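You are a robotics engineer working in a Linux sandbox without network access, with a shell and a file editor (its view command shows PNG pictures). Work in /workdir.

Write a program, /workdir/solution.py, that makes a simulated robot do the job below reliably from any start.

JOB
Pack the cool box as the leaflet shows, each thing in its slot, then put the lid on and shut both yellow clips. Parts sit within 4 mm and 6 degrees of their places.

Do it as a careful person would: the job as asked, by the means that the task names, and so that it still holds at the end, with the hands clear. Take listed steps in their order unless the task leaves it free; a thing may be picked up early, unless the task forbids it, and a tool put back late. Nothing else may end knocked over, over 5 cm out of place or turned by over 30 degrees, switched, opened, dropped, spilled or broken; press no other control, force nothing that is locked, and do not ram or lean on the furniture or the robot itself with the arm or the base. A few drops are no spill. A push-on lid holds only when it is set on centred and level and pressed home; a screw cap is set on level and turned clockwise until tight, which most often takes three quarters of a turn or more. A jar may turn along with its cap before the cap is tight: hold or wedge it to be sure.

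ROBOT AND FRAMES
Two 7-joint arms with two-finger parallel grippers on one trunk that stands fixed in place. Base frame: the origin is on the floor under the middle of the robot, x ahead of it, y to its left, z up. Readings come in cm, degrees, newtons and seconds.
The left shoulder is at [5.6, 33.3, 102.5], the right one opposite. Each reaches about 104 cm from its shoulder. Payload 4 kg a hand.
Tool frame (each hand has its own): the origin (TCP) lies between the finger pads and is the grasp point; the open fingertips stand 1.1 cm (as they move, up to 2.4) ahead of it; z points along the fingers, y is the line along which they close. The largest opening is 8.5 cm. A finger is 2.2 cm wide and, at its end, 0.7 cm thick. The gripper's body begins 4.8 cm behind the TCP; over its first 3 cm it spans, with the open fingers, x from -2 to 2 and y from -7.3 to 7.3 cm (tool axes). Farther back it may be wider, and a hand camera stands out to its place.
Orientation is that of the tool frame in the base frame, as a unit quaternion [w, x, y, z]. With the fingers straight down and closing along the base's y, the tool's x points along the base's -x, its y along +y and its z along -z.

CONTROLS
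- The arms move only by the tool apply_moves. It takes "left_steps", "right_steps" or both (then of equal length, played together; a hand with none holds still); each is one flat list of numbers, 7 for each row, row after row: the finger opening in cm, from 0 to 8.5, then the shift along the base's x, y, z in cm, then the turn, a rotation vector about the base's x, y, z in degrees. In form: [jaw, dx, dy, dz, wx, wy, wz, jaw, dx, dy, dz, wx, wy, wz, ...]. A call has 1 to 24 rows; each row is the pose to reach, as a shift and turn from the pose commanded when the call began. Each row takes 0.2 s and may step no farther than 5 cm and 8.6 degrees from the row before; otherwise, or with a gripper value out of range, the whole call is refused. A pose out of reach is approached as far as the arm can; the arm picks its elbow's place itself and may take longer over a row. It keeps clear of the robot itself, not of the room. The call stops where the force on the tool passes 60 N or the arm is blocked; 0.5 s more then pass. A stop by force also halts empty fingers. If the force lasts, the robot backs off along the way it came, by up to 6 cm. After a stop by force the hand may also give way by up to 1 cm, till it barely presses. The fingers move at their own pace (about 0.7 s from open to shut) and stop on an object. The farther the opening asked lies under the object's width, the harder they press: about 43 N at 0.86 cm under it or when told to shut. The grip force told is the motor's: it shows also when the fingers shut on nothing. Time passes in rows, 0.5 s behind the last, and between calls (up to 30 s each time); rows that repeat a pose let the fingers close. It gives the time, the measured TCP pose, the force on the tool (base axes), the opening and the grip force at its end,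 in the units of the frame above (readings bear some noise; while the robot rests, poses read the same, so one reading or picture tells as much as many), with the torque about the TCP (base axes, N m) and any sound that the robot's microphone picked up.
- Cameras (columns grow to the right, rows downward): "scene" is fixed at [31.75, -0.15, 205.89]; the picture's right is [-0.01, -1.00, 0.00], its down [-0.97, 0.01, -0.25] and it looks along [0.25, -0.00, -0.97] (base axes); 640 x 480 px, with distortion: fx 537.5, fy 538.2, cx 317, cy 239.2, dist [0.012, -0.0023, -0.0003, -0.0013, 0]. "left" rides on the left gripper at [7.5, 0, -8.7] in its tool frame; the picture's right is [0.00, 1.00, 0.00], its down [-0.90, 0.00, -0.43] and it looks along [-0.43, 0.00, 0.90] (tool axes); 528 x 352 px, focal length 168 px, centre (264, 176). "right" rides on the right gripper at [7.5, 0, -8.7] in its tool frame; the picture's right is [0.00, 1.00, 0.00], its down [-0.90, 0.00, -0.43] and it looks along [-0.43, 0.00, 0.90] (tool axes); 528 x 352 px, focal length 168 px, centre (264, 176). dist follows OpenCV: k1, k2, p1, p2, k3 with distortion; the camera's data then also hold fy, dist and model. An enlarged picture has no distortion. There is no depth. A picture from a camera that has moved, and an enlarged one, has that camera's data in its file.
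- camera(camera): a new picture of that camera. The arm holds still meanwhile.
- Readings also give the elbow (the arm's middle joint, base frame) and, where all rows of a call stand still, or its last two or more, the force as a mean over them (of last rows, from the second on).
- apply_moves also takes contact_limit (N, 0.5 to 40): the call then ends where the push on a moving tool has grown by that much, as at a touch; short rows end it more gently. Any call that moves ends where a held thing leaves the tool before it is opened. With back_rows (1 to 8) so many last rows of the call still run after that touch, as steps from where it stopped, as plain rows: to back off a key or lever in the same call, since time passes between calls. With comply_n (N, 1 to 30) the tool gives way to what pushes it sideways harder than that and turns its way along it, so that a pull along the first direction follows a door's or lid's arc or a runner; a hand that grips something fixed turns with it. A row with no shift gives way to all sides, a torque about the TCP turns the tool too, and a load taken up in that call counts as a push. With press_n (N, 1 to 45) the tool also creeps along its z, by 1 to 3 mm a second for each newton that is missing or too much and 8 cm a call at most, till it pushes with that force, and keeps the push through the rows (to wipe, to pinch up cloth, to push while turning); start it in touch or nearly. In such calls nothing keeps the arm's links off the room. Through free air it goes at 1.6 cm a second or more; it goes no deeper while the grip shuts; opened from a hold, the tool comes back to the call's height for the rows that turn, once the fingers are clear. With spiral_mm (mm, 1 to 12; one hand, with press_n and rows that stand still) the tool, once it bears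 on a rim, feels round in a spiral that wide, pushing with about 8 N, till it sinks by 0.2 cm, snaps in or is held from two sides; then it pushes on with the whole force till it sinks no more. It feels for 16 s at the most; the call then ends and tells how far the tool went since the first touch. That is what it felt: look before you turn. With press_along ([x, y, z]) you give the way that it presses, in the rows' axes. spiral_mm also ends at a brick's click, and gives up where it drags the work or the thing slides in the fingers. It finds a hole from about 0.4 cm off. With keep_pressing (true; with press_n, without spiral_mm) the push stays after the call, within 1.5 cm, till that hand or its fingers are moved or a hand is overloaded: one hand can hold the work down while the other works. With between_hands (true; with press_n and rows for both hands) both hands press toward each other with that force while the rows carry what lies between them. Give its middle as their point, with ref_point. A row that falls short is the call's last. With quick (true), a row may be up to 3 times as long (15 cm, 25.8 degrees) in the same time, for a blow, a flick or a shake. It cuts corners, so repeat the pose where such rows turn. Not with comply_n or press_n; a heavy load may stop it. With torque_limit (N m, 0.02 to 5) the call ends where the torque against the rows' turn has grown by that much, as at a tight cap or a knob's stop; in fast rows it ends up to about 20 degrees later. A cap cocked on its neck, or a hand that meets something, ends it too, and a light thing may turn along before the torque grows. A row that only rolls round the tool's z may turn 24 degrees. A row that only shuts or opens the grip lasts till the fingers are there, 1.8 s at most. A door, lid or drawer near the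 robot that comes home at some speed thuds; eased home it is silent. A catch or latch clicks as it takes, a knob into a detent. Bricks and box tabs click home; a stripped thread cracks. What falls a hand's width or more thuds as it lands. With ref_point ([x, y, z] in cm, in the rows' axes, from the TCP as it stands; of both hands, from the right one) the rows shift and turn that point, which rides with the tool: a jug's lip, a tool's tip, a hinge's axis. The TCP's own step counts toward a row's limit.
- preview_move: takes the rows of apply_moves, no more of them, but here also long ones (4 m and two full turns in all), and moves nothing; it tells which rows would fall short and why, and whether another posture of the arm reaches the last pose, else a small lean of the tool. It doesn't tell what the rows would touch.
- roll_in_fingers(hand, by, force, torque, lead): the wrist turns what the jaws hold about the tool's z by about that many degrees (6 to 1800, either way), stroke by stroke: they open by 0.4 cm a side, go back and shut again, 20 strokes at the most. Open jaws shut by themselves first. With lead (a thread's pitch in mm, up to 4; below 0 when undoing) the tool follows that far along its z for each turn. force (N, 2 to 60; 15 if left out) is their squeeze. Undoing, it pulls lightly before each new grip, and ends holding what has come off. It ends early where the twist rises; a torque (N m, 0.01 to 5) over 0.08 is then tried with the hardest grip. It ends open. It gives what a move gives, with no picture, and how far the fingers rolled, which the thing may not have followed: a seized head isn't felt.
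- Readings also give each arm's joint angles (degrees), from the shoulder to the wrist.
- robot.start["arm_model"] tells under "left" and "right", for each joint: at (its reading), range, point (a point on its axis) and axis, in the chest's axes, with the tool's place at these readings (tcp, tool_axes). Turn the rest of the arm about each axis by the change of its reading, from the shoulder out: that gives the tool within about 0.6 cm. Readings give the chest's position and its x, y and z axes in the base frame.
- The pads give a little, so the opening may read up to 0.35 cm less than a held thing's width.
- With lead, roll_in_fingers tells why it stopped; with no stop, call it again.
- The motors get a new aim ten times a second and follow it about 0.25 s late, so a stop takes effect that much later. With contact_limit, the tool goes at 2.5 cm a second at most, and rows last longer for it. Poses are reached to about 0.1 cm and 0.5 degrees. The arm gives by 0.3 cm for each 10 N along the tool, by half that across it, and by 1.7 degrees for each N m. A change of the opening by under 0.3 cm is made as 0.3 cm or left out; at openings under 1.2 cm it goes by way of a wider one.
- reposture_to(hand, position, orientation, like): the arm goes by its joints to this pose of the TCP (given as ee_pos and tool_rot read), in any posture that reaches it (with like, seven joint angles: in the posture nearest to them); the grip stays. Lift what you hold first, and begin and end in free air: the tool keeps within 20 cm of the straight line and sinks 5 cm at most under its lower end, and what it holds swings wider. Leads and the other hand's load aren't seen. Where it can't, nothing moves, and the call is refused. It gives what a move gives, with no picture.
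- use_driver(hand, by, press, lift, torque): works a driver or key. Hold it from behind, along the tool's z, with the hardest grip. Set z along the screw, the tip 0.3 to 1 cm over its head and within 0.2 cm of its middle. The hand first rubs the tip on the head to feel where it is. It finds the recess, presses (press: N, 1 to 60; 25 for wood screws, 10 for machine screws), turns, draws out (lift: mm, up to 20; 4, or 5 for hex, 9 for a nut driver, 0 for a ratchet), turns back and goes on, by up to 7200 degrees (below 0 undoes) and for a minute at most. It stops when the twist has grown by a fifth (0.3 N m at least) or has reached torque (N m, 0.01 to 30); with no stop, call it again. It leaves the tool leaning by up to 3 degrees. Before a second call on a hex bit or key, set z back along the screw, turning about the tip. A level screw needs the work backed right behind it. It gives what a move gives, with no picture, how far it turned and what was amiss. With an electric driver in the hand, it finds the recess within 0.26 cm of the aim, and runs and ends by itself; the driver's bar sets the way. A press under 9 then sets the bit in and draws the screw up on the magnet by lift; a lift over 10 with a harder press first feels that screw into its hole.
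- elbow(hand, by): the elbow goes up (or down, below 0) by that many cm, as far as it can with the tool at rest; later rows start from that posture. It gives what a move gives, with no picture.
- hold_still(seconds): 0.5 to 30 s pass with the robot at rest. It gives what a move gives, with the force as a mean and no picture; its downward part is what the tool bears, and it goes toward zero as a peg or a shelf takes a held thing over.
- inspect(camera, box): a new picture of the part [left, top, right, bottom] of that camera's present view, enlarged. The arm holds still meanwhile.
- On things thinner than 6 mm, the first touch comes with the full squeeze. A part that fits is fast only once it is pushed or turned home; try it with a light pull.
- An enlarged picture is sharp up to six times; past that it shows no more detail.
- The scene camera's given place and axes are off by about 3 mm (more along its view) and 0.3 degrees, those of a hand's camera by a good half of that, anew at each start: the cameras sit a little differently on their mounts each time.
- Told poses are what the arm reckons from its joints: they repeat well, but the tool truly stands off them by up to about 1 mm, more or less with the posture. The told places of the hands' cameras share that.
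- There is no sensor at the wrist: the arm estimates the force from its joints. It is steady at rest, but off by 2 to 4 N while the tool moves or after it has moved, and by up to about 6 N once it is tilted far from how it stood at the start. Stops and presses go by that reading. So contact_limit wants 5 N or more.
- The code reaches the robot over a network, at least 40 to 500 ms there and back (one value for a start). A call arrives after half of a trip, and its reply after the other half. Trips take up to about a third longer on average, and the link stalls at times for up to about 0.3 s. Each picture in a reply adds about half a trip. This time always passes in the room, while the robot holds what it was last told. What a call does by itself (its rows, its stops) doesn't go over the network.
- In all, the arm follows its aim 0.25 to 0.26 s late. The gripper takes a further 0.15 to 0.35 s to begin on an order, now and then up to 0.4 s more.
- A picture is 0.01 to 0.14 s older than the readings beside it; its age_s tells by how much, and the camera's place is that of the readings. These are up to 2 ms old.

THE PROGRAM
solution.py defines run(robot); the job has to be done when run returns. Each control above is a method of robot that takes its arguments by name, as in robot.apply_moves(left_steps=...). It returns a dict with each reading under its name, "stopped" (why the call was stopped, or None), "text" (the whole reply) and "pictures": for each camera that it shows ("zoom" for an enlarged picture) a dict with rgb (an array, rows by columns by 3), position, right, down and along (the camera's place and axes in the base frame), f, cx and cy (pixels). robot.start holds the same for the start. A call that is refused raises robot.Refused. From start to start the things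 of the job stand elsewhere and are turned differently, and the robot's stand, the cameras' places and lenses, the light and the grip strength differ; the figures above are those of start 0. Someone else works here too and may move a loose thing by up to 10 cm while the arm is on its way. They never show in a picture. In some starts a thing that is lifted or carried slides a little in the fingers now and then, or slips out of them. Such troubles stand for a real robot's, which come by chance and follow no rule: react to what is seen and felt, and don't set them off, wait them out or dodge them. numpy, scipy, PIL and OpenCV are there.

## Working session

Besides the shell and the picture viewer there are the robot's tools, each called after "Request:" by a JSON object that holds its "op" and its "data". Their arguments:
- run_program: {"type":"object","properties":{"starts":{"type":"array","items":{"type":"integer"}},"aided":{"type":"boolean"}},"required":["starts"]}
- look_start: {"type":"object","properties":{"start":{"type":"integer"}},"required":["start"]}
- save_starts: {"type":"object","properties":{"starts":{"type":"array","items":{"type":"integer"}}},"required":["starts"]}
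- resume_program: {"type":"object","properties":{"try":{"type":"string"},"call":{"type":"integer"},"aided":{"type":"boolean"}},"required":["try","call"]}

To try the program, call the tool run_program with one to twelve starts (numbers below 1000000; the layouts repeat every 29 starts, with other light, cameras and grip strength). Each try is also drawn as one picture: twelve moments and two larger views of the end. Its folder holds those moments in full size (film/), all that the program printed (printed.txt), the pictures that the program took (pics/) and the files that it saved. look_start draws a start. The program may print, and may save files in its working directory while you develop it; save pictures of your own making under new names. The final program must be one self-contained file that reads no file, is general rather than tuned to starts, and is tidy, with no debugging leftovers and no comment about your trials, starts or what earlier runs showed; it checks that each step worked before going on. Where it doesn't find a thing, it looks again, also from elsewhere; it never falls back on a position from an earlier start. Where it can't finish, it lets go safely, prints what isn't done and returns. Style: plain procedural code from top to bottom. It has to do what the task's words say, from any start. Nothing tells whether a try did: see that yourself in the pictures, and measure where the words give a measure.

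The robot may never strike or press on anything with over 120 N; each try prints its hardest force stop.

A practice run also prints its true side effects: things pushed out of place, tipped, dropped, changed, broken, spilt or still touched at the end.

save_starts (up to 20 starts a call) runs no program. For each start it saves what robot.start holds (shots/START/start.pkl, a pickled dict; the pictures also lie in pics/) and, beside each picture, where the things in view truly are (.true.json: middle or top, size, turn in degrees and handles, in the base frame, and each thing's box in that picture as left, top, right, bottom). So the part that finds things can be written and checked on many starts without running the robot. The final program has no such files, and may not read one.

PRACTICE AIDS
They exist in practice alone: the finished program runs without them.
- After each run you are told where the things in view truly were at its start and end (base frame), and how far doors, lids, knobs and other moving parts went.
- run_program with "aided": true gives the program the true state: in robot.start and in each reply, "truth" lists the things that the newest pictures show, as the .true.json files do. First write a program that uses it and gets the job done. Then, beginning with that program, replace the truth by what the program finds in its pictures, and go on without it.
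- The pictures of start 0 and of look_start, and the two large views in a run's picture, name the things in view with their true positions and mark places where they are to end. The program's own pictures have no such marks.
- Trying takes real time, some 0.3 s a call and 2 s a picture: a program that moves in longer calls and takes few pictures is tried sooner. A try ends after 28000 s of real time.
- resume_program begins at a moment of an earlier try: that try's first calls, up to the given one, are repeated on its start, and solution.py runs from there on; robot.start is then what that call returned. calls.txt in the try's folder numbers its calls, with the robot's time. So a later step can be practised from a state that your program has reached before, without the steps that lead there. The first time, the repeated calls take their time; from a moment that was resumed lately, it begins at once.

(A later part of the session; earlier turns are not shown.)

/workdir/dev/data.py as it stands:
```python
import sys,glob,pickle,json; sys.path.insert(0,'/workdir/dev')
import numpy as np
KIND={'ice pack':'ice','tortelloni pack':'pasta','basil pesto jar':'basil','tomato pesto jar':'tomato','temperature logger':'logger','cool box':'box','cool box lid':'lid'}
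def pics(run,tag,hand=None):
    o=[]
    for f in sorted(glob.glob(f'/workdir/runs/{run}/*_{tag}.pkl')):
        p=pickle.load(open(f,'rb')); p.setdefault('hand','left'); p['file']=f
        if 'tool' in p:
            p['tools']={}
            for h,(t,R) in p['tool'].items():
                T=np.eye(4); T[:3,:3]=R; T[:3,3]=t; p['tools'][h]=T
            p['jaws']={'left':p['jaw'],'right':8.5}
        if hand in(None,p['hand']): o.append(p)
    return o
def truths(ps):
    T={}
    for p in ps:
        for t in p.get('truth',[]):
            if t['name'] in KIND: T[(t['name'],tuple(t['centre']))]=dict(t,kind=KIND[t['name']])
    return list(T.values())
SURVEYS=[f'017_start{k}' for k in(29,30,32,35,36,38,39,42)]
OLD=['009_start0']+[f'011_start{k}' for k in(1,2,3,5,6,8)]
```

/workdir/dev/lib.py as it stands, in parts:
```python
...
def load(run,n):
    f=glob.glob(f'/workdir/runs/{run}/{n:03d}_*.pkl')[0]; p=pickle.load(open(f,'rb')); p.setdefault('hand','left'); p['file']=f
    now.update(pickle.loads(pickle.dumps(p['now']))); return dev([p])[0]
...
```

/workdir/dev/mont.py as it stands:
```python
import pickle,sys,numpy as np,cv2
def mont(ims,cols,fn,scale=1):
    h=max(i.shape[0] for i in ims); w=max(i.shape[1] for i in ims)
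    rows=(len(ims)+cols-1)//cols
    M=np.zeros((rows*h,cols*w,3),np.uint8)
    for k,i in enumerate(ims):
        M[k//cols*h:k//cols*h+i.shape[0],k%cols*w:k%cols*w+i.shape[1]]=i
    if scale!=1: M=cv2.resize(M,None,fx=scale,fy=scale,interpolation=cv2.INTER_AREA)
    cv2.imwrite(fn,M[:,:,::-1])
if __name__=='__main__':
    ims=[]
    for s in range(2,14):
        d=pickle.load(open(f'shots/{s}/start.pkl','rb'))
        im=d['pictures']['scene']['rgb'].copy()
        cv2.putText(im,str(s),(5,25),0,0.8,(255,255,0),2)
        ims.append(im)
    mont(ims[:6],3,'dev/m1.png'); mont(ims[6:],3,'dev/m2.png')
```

Request:
{"op": "run_program", "data": {"starts": [261,262,263,264,265,266,267,271,272,273,274,275], "aided": true}}

```text
start 261: the program ran to its end; ended at 852 s after 485 calls; force stops 0; side effects: none; picture: runs/032_start261/film.png
truly, at the start (base frame, cm): cool box middle [70.1, -5.1, 81.0], turned -100.0 degrees; ice pack middle [83.6, 20.7, 79.5], turned -106.0 degrees; ice pack middle [67.5, 47.8, 79.5], turned -87.0 degrees; ice pack middle [63.7, 29.0, 79.5], turned -5.0 degrees; tortelloni pack middle [75.3, 28.6, 79.5], turned -92.0 degrees; tortelloni pack middle [78.1, 37.2, 79.5], turned -93.0 degrees; basil pesto jar middle [57.1, 19.6, 78.0], turned -84.0 degrees; tomato pesto jar middle [55.5, 29.6, 78.0], turned -109.0 degrees; basil pesto jar middle [54.2, 41.4, 78.0], turned -63.0 degrees; temperature logger middle [60.5, 42.1, 78.4], turned -165.0 degrees; cool box lid middle [70.0, -41.5, 77.2], turned 0.0 degrees; cool box right clip middle [67.0, -23.0, 84.6], turned to 115.0 degrees (shut 0.0, open 115.0); cool box left clip middle [73.3, 12.8, 84.6], turned to 115.0 degrees (shut 0.0, open 115.0)
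truly, at the end (base frame, cm): cool box middle [70.1, -5.1, 81.0], turned -100.0 degrees; ice pack middle [66.6, -4.4, 81.3], turned -100.0 degrees; ice pack middle [64.7, -15.1, 81.3], turned -100.0 degrees; ice pack middle [68.5, 6.4, 81.3], turned 80.0 degrees; tortelloni pack middle [65.7, -9.8, 81.3], turned 69.0 degrees; tortelloni pack middle [67.5, 0.8, 81.3], turned 69.0 degrees; basil pesto jar middle [79.4, -1.7, 79.8], turned -84.0 degrees; tomato pesto jar middle [78.2, -8.7, 79.8], turned -110.0 degrees; basil pesto jar middle [77.1, -15.6, 79.8], turned -79.0 degrees; temperature logger middle [80.4, 3.8, 80.2], turned 80.0 degrees; cool box lid middle [70.2, -5.0, 90.4], turned 80.0 degrees; cool box right clip middle [67.5, -20.3, 88.3], turned to -0.0 degrees (shut 0.0, open 115.0)
truly, parts that move: cool box right clip turns from 0 (shut) to 115 (open) degrees: 115 at the start, 0 to 115 on the way, -0 at the end; cool box left clip turns from 0 (shut) to 115 (open) degrees: 115 at the start, -0 to 115 on the way, -0 at the end
The cool box is packed and shut.

start 262: the program ran to its end; ended at 896 s after 512 calls; force stops 0; side effects: none; picture: runs/032_start262/film.png
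truly, at the start (base frame, cm): cool box middle [66.6, -3.9, 81.0], turned -99.0 degrees; ice pack middle [74.5, 20.1, 79.5], turned -98.0 degrees; ice pack middle [77.7, 48.3, 79.5], turned -77.0 degrees; ice pack middle [63.2, 24.9, 79.5], turned -3.0 degrees; tortelloni pack middle [78.1, 28.2, 79.5], turned -84.0 degrees; tortelloni pack middle [75.4, 38.5, 79.5], turned -89.0 degrees; basil pesto jar middle [54.9, 19.3, 78.0], turned -105.0 degrees; tomato pesto jar middle [53.2, 30.3, 78.0], turned -98.0 degrees; basil pesto jar middle [55.2, 40.5, 78.0], turned -100.0 degrees; temperature logger middle [62.4, 45.8, 78.4], turned -179.0 degrees; cool box lid middle [67.5, -40.0, 77.2], turned -5.0 degrees; cool box left clip middle [69.4, 14.0, 84.6], turned to 115.0 degrees (shut 0.0, open 115.0); cool box right clip middle [63.8, -21.8, 84.6], turned to 115.0 degrees (shut 0.0, open 115.0)
truly, at the end (base frame, cm): cool box middle [66.6, -3.9, 81.0], turned -99.0 degrees; ice pack middle [63.0, -3.3, 81.3], turned -99.0 degrees; ice pack middle [61.3, -14.1, 81.3], turned -99.0 degrees; tortelloni pack middle [63.8, 2.0, 81.3], turned 79.0 degrees; tortelloni pack middle [62.1, -8.8, 81.3], turned 79.0 degrees; basil pesto jar middle [75.8, -0.4, 79.8], turned -103.0 degrees; tomato pesto jar middle [74.8, -7.4, 79.8], turned -81.0 degrees; basil pesto jar middle [73.8, -14.3, 79.8], turned -113.0 degrees; temperature logger middle [76.7, 5.3, 80.2], turned -99.0 degrees; cool box lid middle [66.5, -4.0, 90.4], turned 81.0 degrees; cool box right clip middle [64.2, -19.1, 88.3], turned to -0.0 degrees (shut 0.0, open 115.0)
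truly, parts that move: cool box left clip turns from 0 (shut) to 115 (open) degrees: 115 at the start, -0 to 115 on the way, 0 at the end; cool box right clip turns from 0 (shut) to 115 (open) degrees: 115 at the start, -0 to 115 on the way, -0 at the end
nudges pasta 4 3
The cool box is packed and shut.

start 263: the program ran to its end; ended at 849 s after 464 calls; force stops 0; side effects: none; picture: runs/032_start263/film.png
truly, at the start (base frame, cm): cool box middle [65.0, -1.2, 81.0], turned -86.0 degrees; ice pack middle [80.0, 22.9, 79.5], turned -93.0 degrees; ice pack middle [72.1, 47.7, 79.5], turned -92.0 degrees; ice pack middle [61.9, 29.8, 79.5], turned 0.0 degrees; tortelloni pack middle [81.5, 29.3, 79.5], turned -87.0 degrees; tortelloni pack middle [75.4, 38.0, 79.5], turned -85.0 degrees; basil pesto jar middle [52.8, 21.8, 78.0], turned -92.0 degrees; tomato pesto jar middle [54.4, 29.0, 78.0], turned -82.0 degrees; basil pesto jar middle [54.6, 37.7, 78.0], turned -96.0 degrees; temperature logger middle [60.5, 43.1, 78.4], turned 166.0 degrees; cool box lid middle [67.4, -34.2, 77.2], turned -4.0 degrees; cool box left clip middle [63.9, 16.9, 84.6], turned to 115.0 degrees (shut 0.0, open 115.0); cool box right clip middle [66.2, -19.3, 84.6], turned to 115.0 degrees (shut 0.0, open 115.0)
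truly, at the end (base frame, cm): cool box middle [65.0, -1.2, 81.0], turned -86.0 degrees; ice pack middle [62.3, -12.3, 81.3], turned -86.0 degrees; ice pack middle [61.5, -1.5, 81.3], turned 94.0 degrees; tortelloni pack middle [61.8, -7.0, 81.3], turned 91.0 degrees; tortelloni pack middle [61.1, 4.0, 81.3], turned 91.0 degrees; basil pesto jar middle [73.3, 4.2, 79.8], turned -64.0 degrees; tomato pesto jar middle [73.8, -2.8, 79.8], turned -38.0 degrees; basil pesto jar middle [74.3, -10.0, 79.8], turned -97.0 degrees; temperature logger middle [72.9, 9.9, 80.2], turned 94.0 degrees; cool box lid middle [64.9, -1.1, 90.4], turned 94.0 degrees
truly, parts that move: cool box left clip turns from 0 (shut) to 115 (open) degrees: 115 at the start, -0 to 115 on the way, -0 at the end; cool box right clip turns from 0 (shut) to 115 (open) degrees: 115 at the start, -0 to 115 on the way, -0 at the end
The cool box is packed and shut.

start 264: the program ran to its end; ended at 932 s after 472 calls; force stops 0; side effects: none; picture: runs/032_start264/film.png
truly, at the start (base frame, cm): cool box middle [68.3, -3.2, 81.0], turned -75.0 degrees; ice pack middle [75.4, 21.0, 79.5], turned -90.0 degrees; ice pack middle [76.6, 48.1, 79.5], turned -124.0 degrees; ice pack middle [62.3, 29.4, 79.5], turned 7.0 degrees; tortelloni pack middle [81.8, 27.1, 79.5], turned -89.0 degrees; tortelloni pack middle [75.2, 36.1, 79.5], turned -81.0 degrees; basil pesto jar middle [53.1, 21.2, 78.0], turned -85.0 degrees; tomato pesto jar middle [54.0, 29.6, 78.0], turned -83.0 degrees; basil pesto jar middle [57.2, 42.2, 78.0], turned -94.0 degrees; temperature logger middle [63.4, 41.7, 78.4], turned 177.0 degrees; cool box lid middle [68.4, -41.4, 77.2], turned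 13.0 degrees; cool box left clip middle [63.4, 14.2, 84.6], turned to 115.0 degrees (shut 0.0, open 115.0); cool box right clip middle [73.1, -20.7, 84.6], turned to 115.0 degrees (shut 0.0, open 115.0)
truly, at the end (base frame, cm): cool box middle [68.3, -3.2, 81.0], turned -75.0 degrees; ice pack middle [62.0, 6.4, 81.3], turned -74.0 degrees; ice pack middle [67.8, -14.6, 81.3], turned -74.0 degrees; ice pack middle [64.8, -4.2, 81.3], turned 106.0 degrees; tortelloni pack middle [66.3, -9.4, 81.3], turned 97.0 degrees; tortelloni pack middle [63.4, 1.1, 81.3], turned 97.0 degrees; basil pesto jar middle [75.2, 3.7, 79.8], turned -43.0 degrees; tomato pesto jar middle [77.1, -3.0, 79.8], turned -43.0 degrees; basil pesto jar middle [79.0, -9.8, 79.8], turned -87.0 degrees; temperature logger middle [73.8, 9.3, 80.2], turned -74.0 degrees; cool box lid middle [68.2, -3.2, 90.4], turned 105.0 degrees
truly, parts that move: cool box left clip turns from 0 (shut) to 115 (open) degrees: 115 at the start, -0 to 115 on the way, -0 at the end; cool box right clip turns from 0 (shut) to 115 (open) degrees: 115 at the start, -0 to 115 on the way, -0 at the end
nudges logger 7 1
The cool box is packed and shut.

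start 265: the program ran to its end; ended at 832 s after 455 calls; force stops 0; side effects: none; picture: runs/032_start265/film.png
truly, at the start (base frame, cm): cool box middle [67.7, -4.8, 81.0], turned -90.0 degrees; ice pack middle [78.7, 20.1, 79.5], turned -85.0 degrees; ice pack middle [77.3, 46.9, 79.5], turned -106.0 degrees; ice pack middle [63.2, 26.4, 79.5], turned 7.0 degrees; tortelloni pack middle [76.9, 29.6, 79.5], turned -92.0 degrees; tortelloni pack middle [76.1, 38.2, 79.5], turned -87.0 degrees; basil pesto jar middle [56.3, 16.4, 78.0], turned -101.0 degrees; tomato pesto jar middle [53.0, 25.1, 78.0], turned -85.0 degrees; basil pesto jar middle [55.1, 39.8, 78.0], turned -90.0 degrees; temperature logger middle [60.4, 41.7, 78.4], turned 173.0 degrees; cool box lid middle [68.1, -38.4, 77.2], turned 9.0 degrees; cool box right clip middle [67.6, -22.9, 84.6], turned to 115.0 degrees (shut 0.0, open 115.0); cool box left clip middle [67.9, 13.4, 84.6], turned to 115.0 degrees (shut 0.0, open 115.0)
truly, at the end (base frame, cm): cool box middle [67.7, -4.8, 81.0], turned -90.0 degrees; ice pack middle [64.2, -4.7, 81.3], turned -91.0 degrees; ice pack middle [64.2, -15.7, 81.3], turned -91.0 degrees; ice pack middle [64.3, 6.1, 81.3], turned 90.0 degrees; tortelloni pack middle [64.2, -10.2, 81.3], turned 87.0 degrees; tortelloni pack middle [64.3, 0.6, 81.3], turned 87.0 degrees; basil pesto jar middle [76.3, 0.1, 79.8], turned -92.0 degrees; tomato pesto jar middle [76.3, -6.9, 79.8], turned -60.0 degrees; basil pesto jar middle [76.4, -13.9, 79.8], turned -96.0 degrees; temperature logger middle [76.4, 5.7, 80.2], turned -90.0 degrees; cool box lid middle [67.6, -4.7, 90.4], turned 90.0 degrees; cool box right clip middle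 [67.6, -20.2, 88.3], turned to -0.0 degrees (shut 0.0, open 115.0)
truly, parts that move: cool box right clip turns from 0 (shut) to 115 (open) degrees: 115 at the start, -0 to 115 on the way, -0 at the end; cool box left clip turns from 0 (shut) to 115 (open) degrees: 115 at the start, -0 to 115 on the way, -0 at the end
The cool box is packed and shut.

start 266: the program ran to its end; ended at 844 s after 481 calls; force stops 0; side effects: none; picture: runs/032_start266/film.png
truly, at the start (base frame, cm): cool box middle [70.1, -3.5, 81.0], turned -93.0 degrees; ice pack middle [84.4, 22.8, 79.5], turned -94.0 degrees; ice pack middle [66.1, 48.1, 79.5], turned -89.0 degrees; ice pack middle [63.4, 29.4, 79.5], turned 1.0 degrees; tortelloni pack middle [75.2, 29.6, 79.5], turned -91.0 degrees; tortelloni pack middle [81.0, 37.4, 79.5], turned -90.0 degrees; basil pesto jar middle [53.4, 19.8, 78.0], turned -102.0 degrees; tomato pesto jar middle [55.3, 28.7, 78.0], turned -94.0 degrees; basil pesto jar middle [56.3, 36.4, 78.0], turned -94.0 degrees; temperature logger middle [69.3, 37.9, 78.4], turned 179.0 degrees; cool box lid middle [70.3, -41.3, 77.2], turned -9.0 degrees; cool box right clip middle [69.1, -21.6, 84.6], turned to 115.0 degrees (shut 0.0, open 115.0); cool box left clip middle [71.1, 14.6, 84.6], turned to 115.0 degrees (shut 0.0, open 115.0)
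truly, at the end (base frame, cm): cool box middle [70.1, -3.5, 81.0], turned -93.0 degrees; ice pack middle [66.5, -3.4, 81.3], turned -93.0 degrees; ice pack middle [66.2, -14.1, 81.3], turned -93.0 degrees; tortelloni pack middle [66.9, 2.2, 81.3], turned 100.0 degrees; tortelloni pack middle [66.4, -8.6, 81.3], turned 100.0 degrees; basil pesto jar middle [79.0, 1.0, 79.8], turned -79.0 degrees; tomato pesto jar middle [78.7, -6.1, 79.8], turned -86.0 degrees; basil pesto jar middle [78.3, -13.1, 79.8], turned -86.0 degrees; temperature logger middle [79.3, 6.6, 80.2], turned -93.0 degrees; cool box lid middle [70.0, -3.4, 90.4], turned 87.0 degrees
truly, parts that move: cool box right clip turns from 0 (shut) to 115 (open) degrees: 115 at the start, -0 to 115 on the way, -0 at the end; cool box left clip turns from 0 (shut) to 115 (open) degrees: 115 at the start, -0 to 115 on the way, -0 at the end
The cool box is packed and shut.

start 267: the program ran to its end; ended at 888 s after 482 calls; force stops 0; side effects: none; picture: runs/032_start267/film.png
truly, at the start (base frame, cm): cool box middle [68.8, -3.0, 81.0], turned -72.0 degrees; ice pack middle [74.6, 20.9, 79.5], turned -95.0 degrees; ice pack middle [79.9, 45.2, 79.5], turned -88.0 degrees; ice pack middle [62.2, 28.3, 79.5], turned 5.0 degrees; tortelloni pack middle [74.3, 28.7, 79.5], turned -93.0 degrees; tortelloni pack middle [76.4, 37.6, 79.5], turned -83.0 degrees; basil pesto jar middle [53.3, 21.6, 78.0], turned -92.0 degrees; tomato pesto jar middle [54.8, 30.4, 78.0], turned -94.0 degrees; basil pesto jar middle [55.1, 41.8, 78.0], turned -73.0 degrees; temperature logger middle [64.7, 45.2, 78.4], turned -160.0 degrees; cool box lid middle [72.1, -43.5, 77.2],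 turned -10.0 degrees; cool box left clip middle [63.2, 14.2, 84.6], turned to 115.0 degrees (shut 0.0, open 115.0); cool box right clip middle [74.5, -20.3, 84.6], turned to 115.0 degrees (shut 0.0, open 115.0)
truly, at the end (base frame, cm): cool box middle [68.8, -3.0, 81.0], turned -72.0 degrees; ice pack middle [68.8, -14.4, 81.3], turned -72.0 degrees; ice pack middle [65.4, -4.2, 81.3], turned -72.0 degrees; ice pack middle [62.2, 6.3, 81.3], turned 108.0 degrees; tortelloni pack middle [63.7, 1.1, 81.3], turned 101.0 degrees; tortelloni pack middle [67.1, -9.3, 81.3], turned 101.0 degrees; basil pesto jar middle [75.6, 4.3, 79.8], turned -49.0 degrees; tomato pesto jar middle [77.7, -2.4, 79.8], turned -65.0 degrees; basil pesto jar middle [79.9, -9.2, 79.8], turned -60.0 degrees; temperature logger middle [73.7, 9.7, 80.2], turned -72.0 degrees; cool box lid middle [68.8, -3.1, 90.4], turned 108.0 degrees
truly, parts that move: cool box left clip turns from 0 (shut) to 115 (open) degrees: 115 at the start, -0 to 115 on the way, -0 at the end; cool box right clip turns from 0 (shut) to 115 (open) degrees: 115 at the start, -0 to 115 on the way, -0 at the end
The cool box is packed and shut.

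start 271: the program ran to its end; ended at 829 s after 487 calls; force stops 0; side effects: none; picture: runs/032_start271/film.png
truly, at the start (base frame, cm): cool box middle [71.0, -4.1, 81.0], turned -102.0 degrees; ice pack middle [83.0, 19.5, 79.5], turned -97.0 degrees; ice pack middle [67.2, 48.7, 79.5], turned -92.0 degrees; ice pack middle [62.0, 27.6, 79.5], turned 1.0 degrees; tortelloni pack middle [74.3, 28.9, 79.5], turned -84.0 degrees; tortelloni pack middle [76.1, 37.3, 79.5], turned -87.0 degrees; basil pesto jar middle [55.2, 20.3, 78.0], turned -86.0 degrees; tomato pesto jar middle [55.7, 30.1, 78.0], turned -93.0 degrees; basil pesto jar middle [57.2, 41.6, 78.0], turned -99.0 degrees; temperature logger middle [63.7, 42.6, 78.4], turned -176.0 degrees; cool box lid middle [67.5, -43.3, 77.2], turned 3.0 degrees; cool box right clip middle [67.1, -21.8, 84.6], turned to 115.0 degrees (shut 0.0, open 115.0); cool box left clip middle [74.9, 13.6, 84.6], turned to 115.0 degrees (shut 0.0, open 115.0)
truly, at the end (base frame, cm): cool box middle [71.0, -4.1, 81.0], turned -102.0 degrees; ice pack middle [65.2, -13.9, 81.3], turned -102.0 degrees; ice pack middle [67.6, -3.4, 81.3], turned -102.0 degrees; tortelloni pack middle [66.5, -8.7, 81.3], turned 77.0 degrees; tortelloni pack middle [68.7, 1.9, 81.3], turned 77.0 degrees; basil pesto jar middle [80.4, -1.2, 79.8], turned -85.0 degrees; tomato pesto jar middle [78.9, -8.1, 79.8], turned -96.0 degrees; basil pesto jar middle [77.5, -15.0, 79.8], turned -117.0 degrees; temperature logger middle [81.6, 4.3, 80.2], turned -102.0 degrees; cool box lid middle [71.0, -4.1, 90.4], turned 78.0 degrees; cool box right clip middle [67.7, -19.2, 88.3], turned to -0.0 degrees (shut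 0.0, open 115.0)
truly, parts that move: cool box right clip turns from 0 (shut) to 115 (open) degrees: 115 at the start, -0 to 115 on the way, -0 at the end; cool box left clip turns from 0 (shut) to 115 (open) degrees: 115 at the start, 0 to 115 on the way, -0 at the end
nudges ice 4 1
The cool box is packed and shut.

start 272: the program ran to its end; ended at 884 s after 471 calls; force stops 0; side effects: none; picture: runs/032_start272/film.png
truly, at the start (base frame, cm): cool box middle [65.6, -4.1, 81.0], turned -97.0 degrees; ice pack middle [80.1, 17.8, 79.5], turned -99.0 degrees; ice pack middle [75.0, 48.3, 79.5], turned -111.0 degrees; ice pack middle [64.7, 26.0, 79.5], turned -10.0 degrees; tortelloni pack middle [78.7, 28.9, 79.5], turned -96.0 degrees; tortelloni pack middle [79.8, 37.3, 79.5], turned -87.0 degrees; basil pesto jar middle [56.5, 19.8, 78.0], turned -57.0 degrees; tomato pesto jar middle [54.6, 30.0, 78.0], turned -85.0 degrees; basil pesto jar middle [55.6, 37.9, 78.0], turned -102.0 degrees; temperature logger middle [64.1, 38.0, 78.4], turned -179.0 degrees; cool box lid middle [66.5, -38.6, 77.2], turned 2.0 degrees; cool box right clip middle [63.5, -22.1, 84.6], turned to 115.0 degrees (shut 0.0, open 115.0); cool box left clip middle [67.7, 13.9, 84.6], turned to 115.0 degrees (shut 0.0, open 115.0)
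truly, at the end (base frame, cm): cool box middle [65.6, -4.1, 81.0], turned -97.0 degrees; ice pack middle [62.2, -3.7, 81.3], turned -97.0 degrees; ice pack middle [60.8, -14.6, 81.3], turned -97.0 degrees; tortelloni pack middle [62.8, 1.8, 81.3], turned 84.0 degrees; tortelloni pack middle [61.4, -9.0, 81.3], turned 84.0 degrees; basil pesto jar middle [74.9, -0.3, 79.8], turned -54.0 degrees; tomato pesto jar middle [74.0, -7.2, 79.8], turned -82.0 degrees; basil pesto jar middle [73.0, -14.4, 79.8], turned -114.0 degrees; temperature logger middle [75.4, 5.2, 80.2], turned -97.0 degrees; cool box lid middle [65.5, -4.1, 90.4], turned 83.0 degrees; cool box right clip middle [63.8, -19.5, 88.3], turned to -0.0 degrees (shut 0.0, open 115.0)
truly, parts that move: cool box right clip turns from 0 (shut) to 115 (open) degrees: 115 at the start, -0 to 115 on the way, -0 at the end; cool box left clip turns from 0 (shut) to 115 (open) degrees: 115 at the start, -0 to 115 on the way, -0 at the end
The cool box is packed and shut.

start 273: the program ran to its end; ended at 1026 s after 507 calls; force stops 0; side effects: none; picture: runs/032_start273/film.png
truly, at the start (base frame, cm): cool box middle [71.1, -1.3, 81.0], turned -92.0 degrees; ice pack middle [75.6, 20.8, 79.5], turned -91.0 degrees; ice pack middle [75.8, 45.3, 79.5], turned -86.0 degrees; ice pack middle [62.2, 29.2, 79.5], turned 0.0 degrees; tortelloni pack middle [76.7, 28.3, 79.5], turned -91.0 degrees; tortelloni pack middle [74.2, 37.9, 79.5], turned -86.0 degrees; basil pesto jar middle [54.6, 20.6, 78.0], turned -82.0 degrees; tomato pesto jar middle [54.1, 29.6, 78.0], turned -72.0 degrees; basil pesto jar middle [54.6, 40.7, 78.0], turned -85.0 degrees; temperature logger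 middle [64.4, 45.0, 78.4], turned 179.0 degrees; cool box lid middle [70.7, -41.9, 77.2], turned 15.0 degrees; cool box right clip middle [70.5, -19.4, 84.6], turned to 115.0 degrees (shut 0.0, open 115.0); cool box left clip middle [71.7, 16.8, 84.6], turned to 115.0 degrees (shut 0.0, open 115.0)
truly, at the end (base frame, cm): cool box middle [71.1, -1.3, 81.0], turned -92.0 degrees; ice pack middle [67.3, -12.0, 81.3], turned -92.0 degrees; ice pack middle [67.5, -1.2, 81.3], turned 88.0 degrees; tortelloni pack middle [67.4, -6.7, 81.3], turned 78.0 degrees; tortelloni pack middle [67.7, 4.2, 81.3], turned 78.0 degrees; basil pesto jar middle [79.8, 3.3, 79.8], turned -59.0 degrees; tomato pesto jar middle [79.7, -3.8, 79.8], turned -49.0 degrees; basil pesto jar middle [79.5, -10.7, 79.8], turned -90.0 degrees; temperature logger middle [80.1, 9.0, 80.2], turned -92.0 degrees; cool box lid middle [71.0, -1.2, 90.4], turned 88.0 degrees
truly, parts that move: cool box right clip turns from 0 (shut) to 115 (open) degrees: 115 at the start, -0 to 115 on the way, -0 at the end; cool box left clip turns from 0 (shut) to 115 (open) degrees: 115 at the start, -0 to 115 on the way, -0 at the end
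Trouble: the ice pack slipped out of the fingers
The cool box is packed and shut.

start 274: the program ran to its end; ended at 814 s after 482 calls; force stops 0; side effects: none; picture: runs/032_start274/film.png
truly, at the start (base frame, cm): cool box middle [66.3, -2.6, 81.0], turned -96.0 degrees; ice pack middle [78.6, 22.3, 79.5], turned -91.0 degrees; ice pack middle [66.4, 48.4, 79.5], turned -87.0 degrees; ice pack middle [62.7, 28.7, 79.5], turned 4.0 degrees; tortelloni pack middle [77.8, 29.6, 79.5], turned -89.0 degrees; tortelloni pack middle [74.2, 38.1, 79.5], turned -94.0 degrees; basil pesto jar middle [56.6, 19.3, 78.0], turned -88.0 degrees; tomato pesto jar middle [54.4, 28.9, 78.0], turned -93.0 degrees; basil pesto jar middle [57.9, 42.5, 78.0], turned -87.0 degrees; temperature logger middle [57.3, 35.5, 78.4], turned -161.0 degrees; cool box lid middle [71.6, -39.7, 77.2], turned -2.0 degrees; cool box right clip middle [64.4, -20.6, 84.6], turned to 115.0 degrees (shut 0.0, open 115.0); cool box left clip middle [68.2, 15.4, 84.6], turned to 115.0 degrees (shut 0.0, open 115.0)
truly, at the end (base frame, cm): cool box middle [66.3, -2.6, 81.0], turned -96.0 degrees; ice pack middle [62.7, -2.2, 81.3], turned -96.0 degrees; ice pack middle [61.6, -13.1, 81.3], turned -96.0 degrees; tortelloni pack middle [63.4, 3.1, 81.3], turned 86.0 degrees; tortelloni pack middle [62.1, -7.6, 81.3], turned 86.0 degrees; basil pesto jar middle [73.9, -12.8, 79.8], turned -114.0 degrees; tomato pesto jar middle [74.7, -5.8, 79.8], turned -134.0 degrees; basil pesto jar middle [75.5, 1.2, 79.8], turned -113.0 degrees; temperature logger middle [76.1, 7.0, 80.2], turned -96.0 degrees; cool box lid middle [66.2, -2.6, 90.4], turned 84.0 degrees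; cool box right clip middle [64.6, -18.0, 88.3], turned to -0.0 degrees (shut 0.0, open 115.0)
truly, parts that move: cool box right clip turns from 0 (shut) to 115 (open) degrees: 115 at the start, -0 to 115 on the way, -0 at the end; cool box left clip turns from 0 (shut) to 115 (open) degrees: 115 at the start, -0 to 115 on the way, -0 at the end
The cool box is packed and shut.

start 275: the program ran to its end; ended at 1021 s after 491 calls; force stops 0; side effects: none; picture: runs/032_start275/film.png
truly, at the start (base frame, cm): cool box middle [67.1, -2.7, 81.0], turned -79.0 degrees; ice pack middle [78.8, 22.3, 79.5], turned -91.0 degrees; ice pack middle [78.7, 46.5, 79.5], turned -111.0 degrees; ice pack middle [63.3, 29.2, 79.5], turned 1.0 degrees; tortelloni pack middle [78.6, 28.9, 79.5], turned -82.0 degrees; tortelloni pack middle [75.5, 37.0, 79.5], turned -90.0 degrees; basil pesto jar middle [53.9, 21.1, 78.0], turned -81.0 degrees; tomato pesto jar middle [56.5, 28.9, 78.0], turned -85.0 degrees; basil pesto jar middle [53.1, 39.1, 78.0], turned -84.0 degrees; temperature logger middle [64.0, 46.3, 78.4], turned -176.0 degrees; cool box lid middle [67.5, -40.4, 77.2], turned -9.0 degrees; cool box left clip middle [63.5, 15.1, 84.6], turned to 115.0 degrees (shut 0.0, open 115.0); cool box right clip middle [70.7, -20.5, 84.6], turned to 115.0 degrees (shut 0.0, open 115.0)
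truly, at the end (base frame, cm): cool box middle [67.1, -2.7, 81.0], turned -79.0 degrees; ice pack middle [61.5, 7.3, 81.3], turned -78.0 degrees; ice pack middle [66.0, -14.0, 81.3], turned -79.0 degrees; ice pack middle [63.7, -3.5, 81.3], turned 102.0 degrees; tortelloni pack middle [62.5, 1.9, 81.3], turned 111.0 degrees; tortelloni pack middle [64.8, -8.7, 81.3], turned 111.0 degrees; basil pesto jar middle [74.6, 3.7, 79.8], turned -45.0 degrees; tomato pesto jar middle [76.1, -3.1, 79.8], turned -53.0 degrees; basil pesto jar middle [77.5, -9.9, 79.8], turned -78.0 degrees; temperature logger middle [73.4, 9.2, 80.2], turned -78.0 degrees; cool box lid middle [67.1, -2.7, 90.4], turned 101.0 degrees
truly, parts that move: cool box left clip turns from 0 (shut) to 115 (open) degrees: 115 at the start, -0 to 115 on the way, -0 at the end; cool box right clip turns from 0 (shut) to 115 (open) degrees: 115 at the start, -0 to 115 on the way, -0 at the end
Trouble: the tortelloni pack slipped out of the fingers
The cool box is packed and shut.
```

```bash
cd /workdir/dev; ls ../runs/032_start266 | grep seated | tail -2; n=$(ls ../runs/032_start266 | grep seated | tail -1 | cut -c1-3); python - <<E
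from lib import *
ims=[]
for s in (266,261):
    f=sorted(glob.glob(f'/workdir/runs/032_start{s}/*_seated.pkl'))[-1]
    p=pickle.load(open(f,'rb')); ims.append(cv2.resize(p['rgb'][0:300,100:430],None,fx=2.6,fy=2.6,interpolation=cv2.INTER_CUBIC))
mont(ims,2,'m1.png')
E
ls /workdir/pics | head; ls /workdir/dev/*.png | head -40
```

```text
074_seated.pkl
083_seated.pkl
/workdir/dev/m1.png
/workdir/dev/m2.png
```

View /workdir/dev/m1.png

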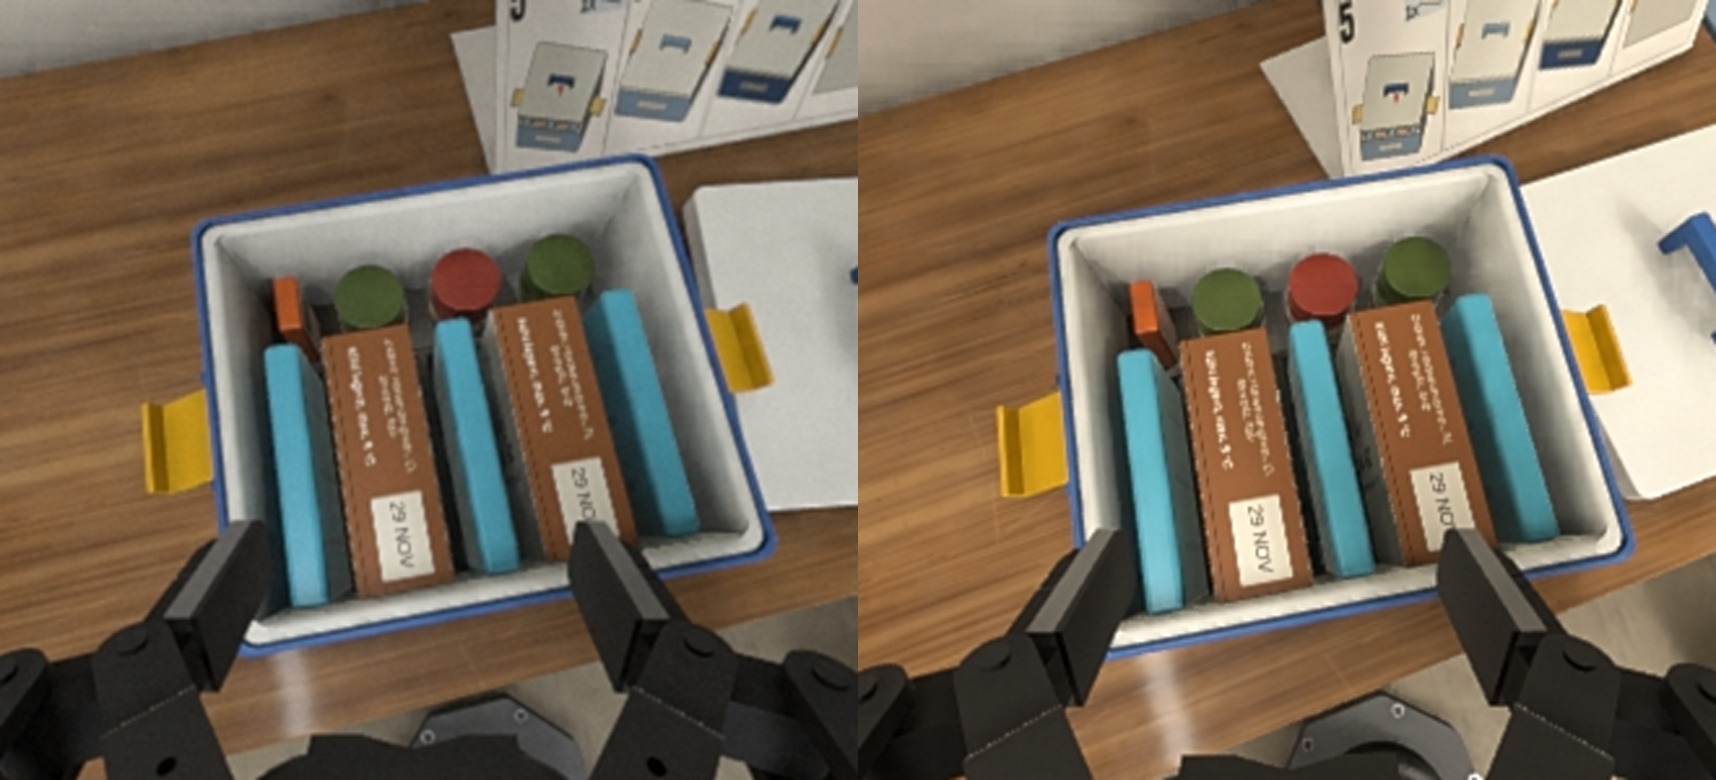

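View /workdir/runs/032_start266/film.png

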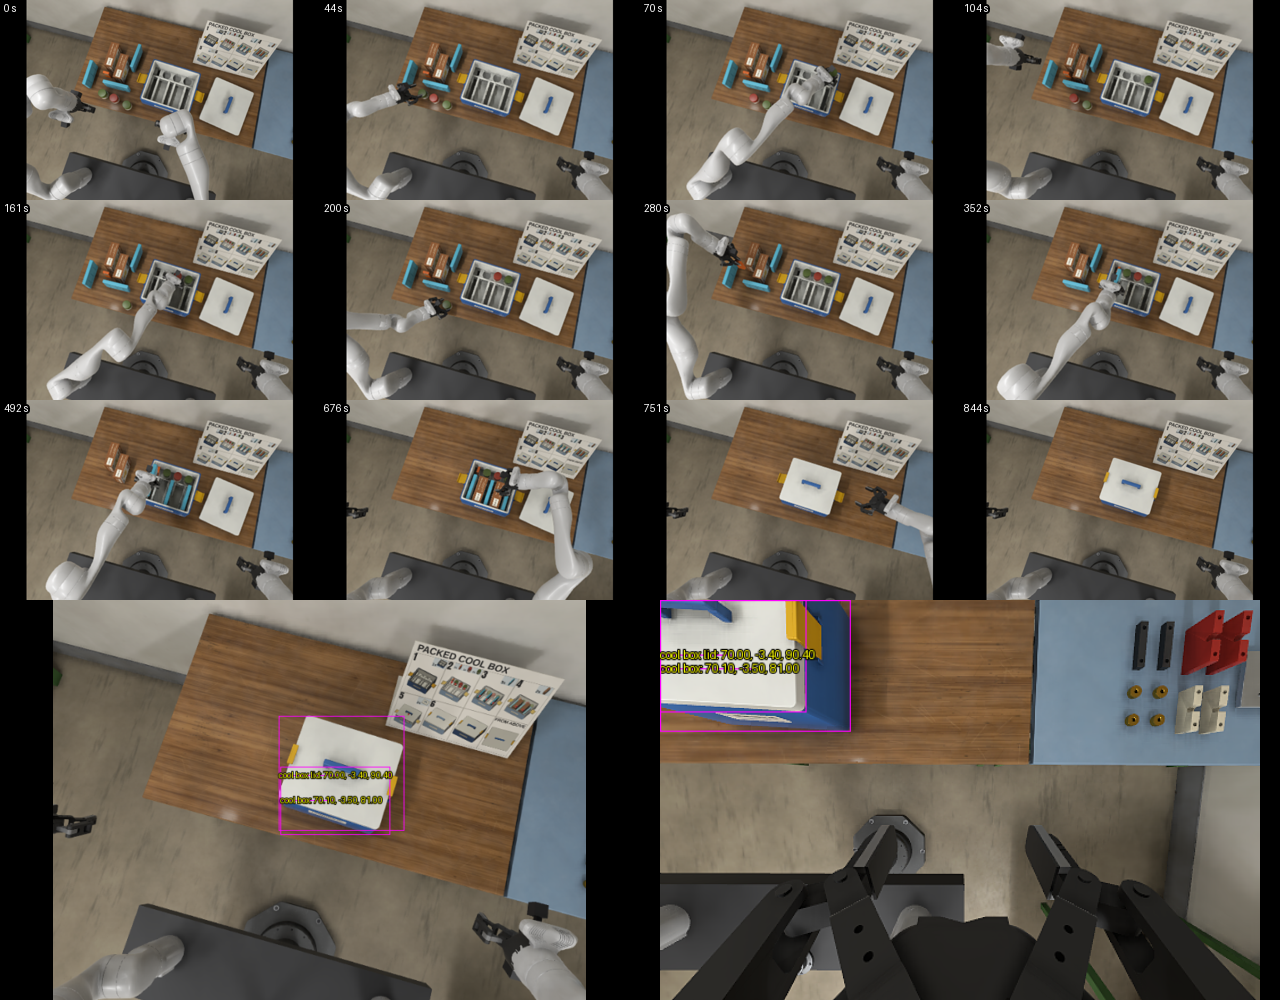

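```bash
cd /workdir/runs; for d in 01[5-9]_* 020_* 021_* 022_* 024_* 027_* 032_*; do [ -f $d/printed.txt ] && echo "$d: $(grep -v nudges $d/printed.txt | tr '\n' '|' | cut -c1-330)"; done | grep -i "trouble" ; ls -d 01[5-9]_* 020_* 021_* 022_* 024_* 027_* 032_* | wc -l
```

```text
018_start0: Trouble: the left hand did not get to [71.  2. 99.]|Trouble: the left hand did not get to [71.  2. 99.]|Trouble: the left hand did not get to [71.  2. 99.]|Trouble: the left hand did not get to [71.  2. 99.]|Trouble: the left hand did not get to [71.  2. 99.]|Not done: measure the cool box, pack a basil pesto jar, pack a tomato 
018_start3: Trouble: the left hand did not get to [63. -5. 99.]|Trouble: the left hand did not get to [63. -5. 99.]|Trouble: the left hand did not get to [63. -5. 99.]|Trouble: the left hand did not get to [63. -6. 99.]|Trouble: the left hand did not get to [63. -5. 99.]|Not done: measure the cool box, pack a basil pesto jar, pack a tomato 
019_start0: Trouble: the cool box is not where it was seen|Trouble: the cool box is not where it was seen|Trouble: the basil pesto jar has to be moved to a freer place first|Trouble: the basil pesto jar has to be moved to a freer place first|Trouble: the basil pesto jar has to be moved to a freer place first|Not done: pack a basil pesto jar
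019_start3: Trouble: the cool box is not where it was seen|Trouble: the cool box is not where it was seen|Trouble: the cool box is not where it was seen|Trouble: the cool box is not where it was seen|Trouble: the cool box is not where it was seen|Not done: pack a basil pesto jar, pack a tomato pesto jar, pack a basil pesto jar, pack a tempe
020_start0: Trouble: the lid is not seen seated|Trouble: the cool box is not to be seen|Trouble: the cool box is not to be seen|Trouble: the cool box is not to be seen|Trouble: the cool box is not to be seen|Not done: put the lid on, shut the right clip, make room, shut the left clip|
020_start1: Trouble: the lid is not seen seated|Trouble: the cool box is not to be seen|Trouble: the cool box is not to be seen|Trouble: the cool box is not to be seen|Trouble: the cool box is not to be seen|Not done: put the lid on, shut the right clip, make room, shut the left clip|
020_start12: Trouble: the tortelloni pack does not go into its slot|Trouble: the tortelloni pack does not go into its slot|Trouble: the tortelloni pack does not go into its slot|The cool box is packed and shut.|
020_start2: Trouble: the lid is not seen seated|Trouble: the cool box is not to be seen|Trouble: the cool box is not to be seen|Trouble: the cool box is not to be seen|Trouble: the cool box is not to be seen|Not done: put the lid on, shut the right clip, make room, shut the left clip|
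020_start6: Trouble: the tortelloni pack does not go into its slot|While setting down: the tortelloni pack slipped out of the fingers|The cool box is packed and shut.|
021_start61: Trouble: the cool box is not to be seen|Trouble: the cool box is not to be seen|Trouble: the cool box is not to be seen|Trouble: the cool box is not to be seen|Trouble: the cool box is not to be seen|Not done: measure the cool box with the left camera, pack slot 1 (basil pesto jar), pack slot 2 (tomato pesto jar), pack slot 3 (b
021_start62: Trouble: the cool box is not to be seen|Trouble: the cool box is not to be seen|Trouble: the cool box is not to be seen|Trouble: the cool box is not to be seen|Trouble: the cool box is not to be seen|Not done: measure the cool box with the left camera, pack slot 1 (basil pesto jar), pack slot 2 (tomato pesto jar), pack slot 3 (b
021_start63: Trouble: the cool box is not to be seen|Trouble: the cool box is not to be seen|Trouble: the cool box is not to be seen|Trouble: the cool box is not to be seen|Trouble: the cool box is not to be seen|Not done: measure the cool box with the right camera, put the lid on, shut the right clip, shut the left clip|
021_start67: Trouble: the basil pesto jar is not where it was seen|Trouble: the cool box is not to be seen|Trouble: the cool box is not to be seen|Trouble: the cool box is not to be seen|Trouble: the cool box is not to be seen|Trouble: the cool box is not to be seen|Not done: measure the cool box with the right camera, put the lid on, shut t
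021_start68: Trouble: the cool box is not to be seen|Trouble: the cool box is not to be seen|Trouble: the cool box is not to be seen|Trouble: the cool box is not to be seen|Trouble: the cool box is not to be seen|Not done: measure the cool box with the right camera, put the lid on, shut the right clip, shut the left clip|
021_start70: Trouble: the ice pack does not go into its slot|The cool box is packed and shut.|
021_start71: Trouble: the cool box is not to be seen|Trouble: the cool box is not to be seen|Trouble: the cool box is not to be seen|Trouble: the cool box is not to be seen|Trouble: the cool box is not to be seen|Not done: measure the cool box with the left camera, pack slot 1 (basil pesto jar), pack slot 2 (tomato pesto jar), pack slot 3 (b
021_start72: Trouble: the cool box is not to be seen|Trouble: the cool box is not to be seen|Trouble: the cool box is not to be seen|Trouble: the cool box is not to be seen|Trouble: the cool box is not to be seen|Not done: measure the cool box with the left camera, pack slot 1 (basil pesto jar), pack slot 2 (tomato pesto jar), pack slot 3 (b
022_start100: Trouble: the basil pesto jar slipped out of the fingers|The cool box is packed and shut.|
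022_start101: Trouble: the left hand did not get to [ 61.  -1. 110.]|The cool box is packed and shut.|
022_start62: Trouble: the fingers were stopped on their way to the basil pesto jar|The cool box is packed and shut.|
022_start88: Trouble: the basil pesto jar is not where it was seen|The cool box is packed and shut.|
022_start89: Trouble: the ice pack slipped out of the fingers|The cool box is packed and shut.|
022_start92: Trouble: the lid was stopped above the box|The cool box is packed and shut.|
022_start97: Trouble: the ice pack was stopped on its way into the box|Trouble: the ice pack was stopped on its way into the box|Trouble: the ice pack was stopped on its way into the box|Trouble: the ice pack was stopped on its way into the box|Trouble: the ice pack was stopped on its way into the box|Not done: pack slot 7 (ice pack), pack s
024_start116: Trouble: the basil pesto jar slipped out of the fingers|Trouble: the temperature logger slipped out of the fingers|Trouble: the hand cannot get at the temperature logger|Trouble: the hand cannot get at the temperature logger|Trouble: the hand cannot get at the temperature logger|Trouble: the hand cannot get at the temperature lo
024_start122: Trouble: the tortelloni pack slipped out of the fingers|The cool box is packed and shut.|
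024_start123: Trouble: the ice pack slipped out of the fingers|Trouble: the hand cannot get at the ice pack|Trouble: the hand cannot get at the ice pack|Trouble: the hand cannot get at the ice pack|Trouble: the hand cannot get at the ice pack|Not done: pack slot 7 (ice pack), pack slot 8 (tortelloni pack), pack slot 9 (tortelloni pack), measu
024_start127: Trouble: the tortelloni pack slipped out of the fingers|The cool box is packed and shut.|
027_start116: Trouble: the ice pack slipped out of the fingers|Trouble: the tortelloni pack does not go into its slot|The cool box is packed and shut.|
027_start123: Trouble: the fingers were stopped on their way to the basil pesto jar|The cool box is packed and shut.|
027_start174: Trouble: the basil pesto jar slipped out of the fingers|The cool box is packed and shut.|
027_start175: Trouble: the lid is not where it was seen|The cool box is packed and shut.|
027_start176: Trouble: the tortelloni pack does not go into its slot|Trouble: the tortelloni pack slipped out of the fingers|The cool box is packed and shut.|
027_start181: Trouble: the fingers were stopped on their way to the basil pesto jar|The cool box is packed and shut.|
027_start182: Trouble: the temperature logger slipped out of the fingers|The cool box is packed and shut.|
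032_start273: Trouble: the ice pack slipped out of the fingers|The cool box is packed and shut.|
032_start275: Trouble: the tortelloni pack slipped out of the fingers|The cool box is packed and shut.|
80
```

```bash
cd /workdir/runs; grep -H "held thing left\|the held th" 02[0-47]_*/log.txt 032_*/log.txt | cut -c1-260; grep -n "TROUBLE" -A3 024_start123/log.txt | head -20 | cut -c1-200
```

```text
020_start6/log.txt:[1074/118]    move left [  0.   -0.1 -16.7  -0.    0.1   0.2] {'contact_limit': 8} stopped in row 6 (left hand): the held thing left the tool; the comman [] [74.19, 28.74, 93.6] [5.6, 36.9, 3.3, 83.8, -3.8, 28.3, 2.5]
022_start100/log.txt:[50/8]    move left [ 0.   0.  16.2 -0.  -0.  -0. ] {} stopped in row 6 (left hand): the held thing left the tool; the comman [] [55.57, 19.56, 88.69] [30.5, 27.0, 15.2, 134.0, -0.1, -25.0, -9.6]
022_start89/log.txt:[489/53]    move left [ 0.   0.  16.2  0.   0.   0. ] {} stopped in row 5 (left hand): the held thing left the tool; the comman [] [61.88, 30.77, 90.1] [-34.3, 53.1, -39.0, 72.4, -4.8, 66.2, 99.4]
024_start116/log.txt:[53/8]    move left [ 0.   0.  16.8  0.   0.  -0. ] {} stopped in row 8 (left hand): the held thing left the tool; the comman [] [53.16, 41.96, 92.0] [-80.9, 46.7, -66.3, 127.0, 24.6, -0.5, 35.9]
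024_start116/log.txt:[307/44]    move left [ 0.   0.  16.8  0.  -0.  -0. ] {} stopped in row 7 (left hand): the held thing left the tool; the comman [] [60.4, 41.41, 92.64] [24.2, 48.8, 37.6, 69.0, 2.0, 75.0, -101.8]
024_start122/log.txt:[630/71]    move left [ 0.   0.  16.7 -0.   0.   0. ] {} stopped in row 7 (left hand): the held thing left the tool; the comman [] [76.16, 37.43, 93.02] [-1.3, 40.1, 2.7, 78.1, 0.5, 31.9, -4.4]
024_start123/log.txt:[450/62]    move left [ 0.   0.  16.7 -0.   0.  -0. ] {} stopped in row 6 (left hand): the held thing left the tool; the comman [] [76.96, 44.84, 92.57] [-11.0, 42.5, -0.8, 74.3, -3.1, 33.3, 6.4]
024_start127/log.txt:[634/80]    move left [ 0.   0.  16.7  0.   0.   0. ] {} stopped in row 8 (left hand): the held thing left the tool; the comman [] [78.48, 29.19, 93.82] [-0.1, 40.7, -3.4, 78.5, -0.8, 25.8, 5.0]
027_start116/log.txt:[464/62]    move left [ 0.  -0.  16.8 -0.   0.   0. ] {} stopped in row 8 (left hand): the held thing left the tool; the comman [] [63.82, 29.52, 95.84] [-29.1, 52.8, -37.8, 59.4, -5.5, 79.6, 99.3]
027_start174/log.txt:[202/26]    move left [-0.   0.  16.8 -0.   0.   0. ] {} stopped in row 8 (left hand): the held thing left the tool; the comman [] [56.07, 20.01, 91.72] [-15.5, 25.4, -28.9, 129.3, 4.5, -15.0, 13.9]
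027_start176/log.txt:[818/93]    move left [ 0.   0.  16.7 -0.   0.   0. ] {} stopped in row 13 (left hand): the held thing left the tool; the comma ['heard: thud'] [81.28, 29.25, 101.17] [5.4, 40.3, 2.3, 64.7, 3.3, 40.0, -8.3]
027_start182/log.txt:[281/35]    move left [ 0.   0.  16.8 -0.  -0.  -0. ] {} stopped in row 6 (left hand): the held thing left the tool; the comman [] [74.97, 39.39, 89.31] [-26.2, 60.7, -23.5, 46.3, -10.3, 71.0, 85.6]
032_start273/log.txt:[483/53]    move left [ 0.   0.  16.8 -0.   0.   0. ] {} stopped in row 6 (left hand): the held thing left the tool; the comman [] [62.15, 30.1, 90.99] [-33.7, 52.6, -39.3, 71.7, -5.0, 66.9, 98.0]
032_start275/log.txt:[715/80]    move left [ 0.   0.  16.7  0.  -0.  -0. ] {} stopped in row 12 (left hand): the held thing left the tool; the comma ['heard: thud'] [78.22, 28.73, 100.52] [10.9, 37.0, 7.7, 72.0, 5.4, 37.4, -16.6]
117:[450/62] TROUBLE the ice pack slipped out of the fingers
118-[459/64]   follow box 0.99 err [-1.2  3.4  0. ] yaw -0.4 tilt 0.0/0
119-[459/64]   seated ice 0.00 err [ -1.3 113.1  -0. ] yaw -0.4 tilt 0.0/0 [-0.  0.  0.]
120-[460/65]   follow box 1.00 err [-0.8  2.7  0. ] yaw -0.4 tilt 0.0/0
--
125:[468/68] TROUBLE the hand cannot get at the ice pack
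126-[473/70]   follow box 0.99 err [-1.   3.1  0. ] yaw -0.4 tilt 0.0/0
127-[473/70]   seated ice 0.00 err [ -1.1 112.8  -0. ] yaw -0.4 tilt 0.0/0 [0. 0. 0.]
128-[475/71]   follow box 1.00 err [-0.6  2.8  0. ] yaw -0.4 tilt 0.0/0
--
133:[482/74] TROUBLE the hand cannot get at the ice pack
134-[487/76]   follow box 0.99 err [-1.1  3.3  0. ] yaw -0.4 tilt 0.0/0
135-[487/76]   seated ice 0.00 err [ -1.2 113.   -0. ] yaw -0.4 tilt 0.0/0 [-0. -0.  0.]
136-[489/77]   follow box 1.00 err [-0.8  2.7  0. ] yaw -0.4 tilt 0.0/0
--
141:[497/80] TROUBLE the hand cannot get at the ice pack
142-[502/82]   follow box 0.99 err [-1.1  3.5  0. ] yaw -0.4 tilt 0.0/0
143-[502/82]   seated ice 0.00 err [ -1.2 113.2  -0. ] yaw -0.4 tilt 0.0/0 [0. 0. 0.]
144-[503/83]   follow box 1.00 err [-0.8  2.7  0. ] yaw -0.4 tilt 0.0/0
--
```

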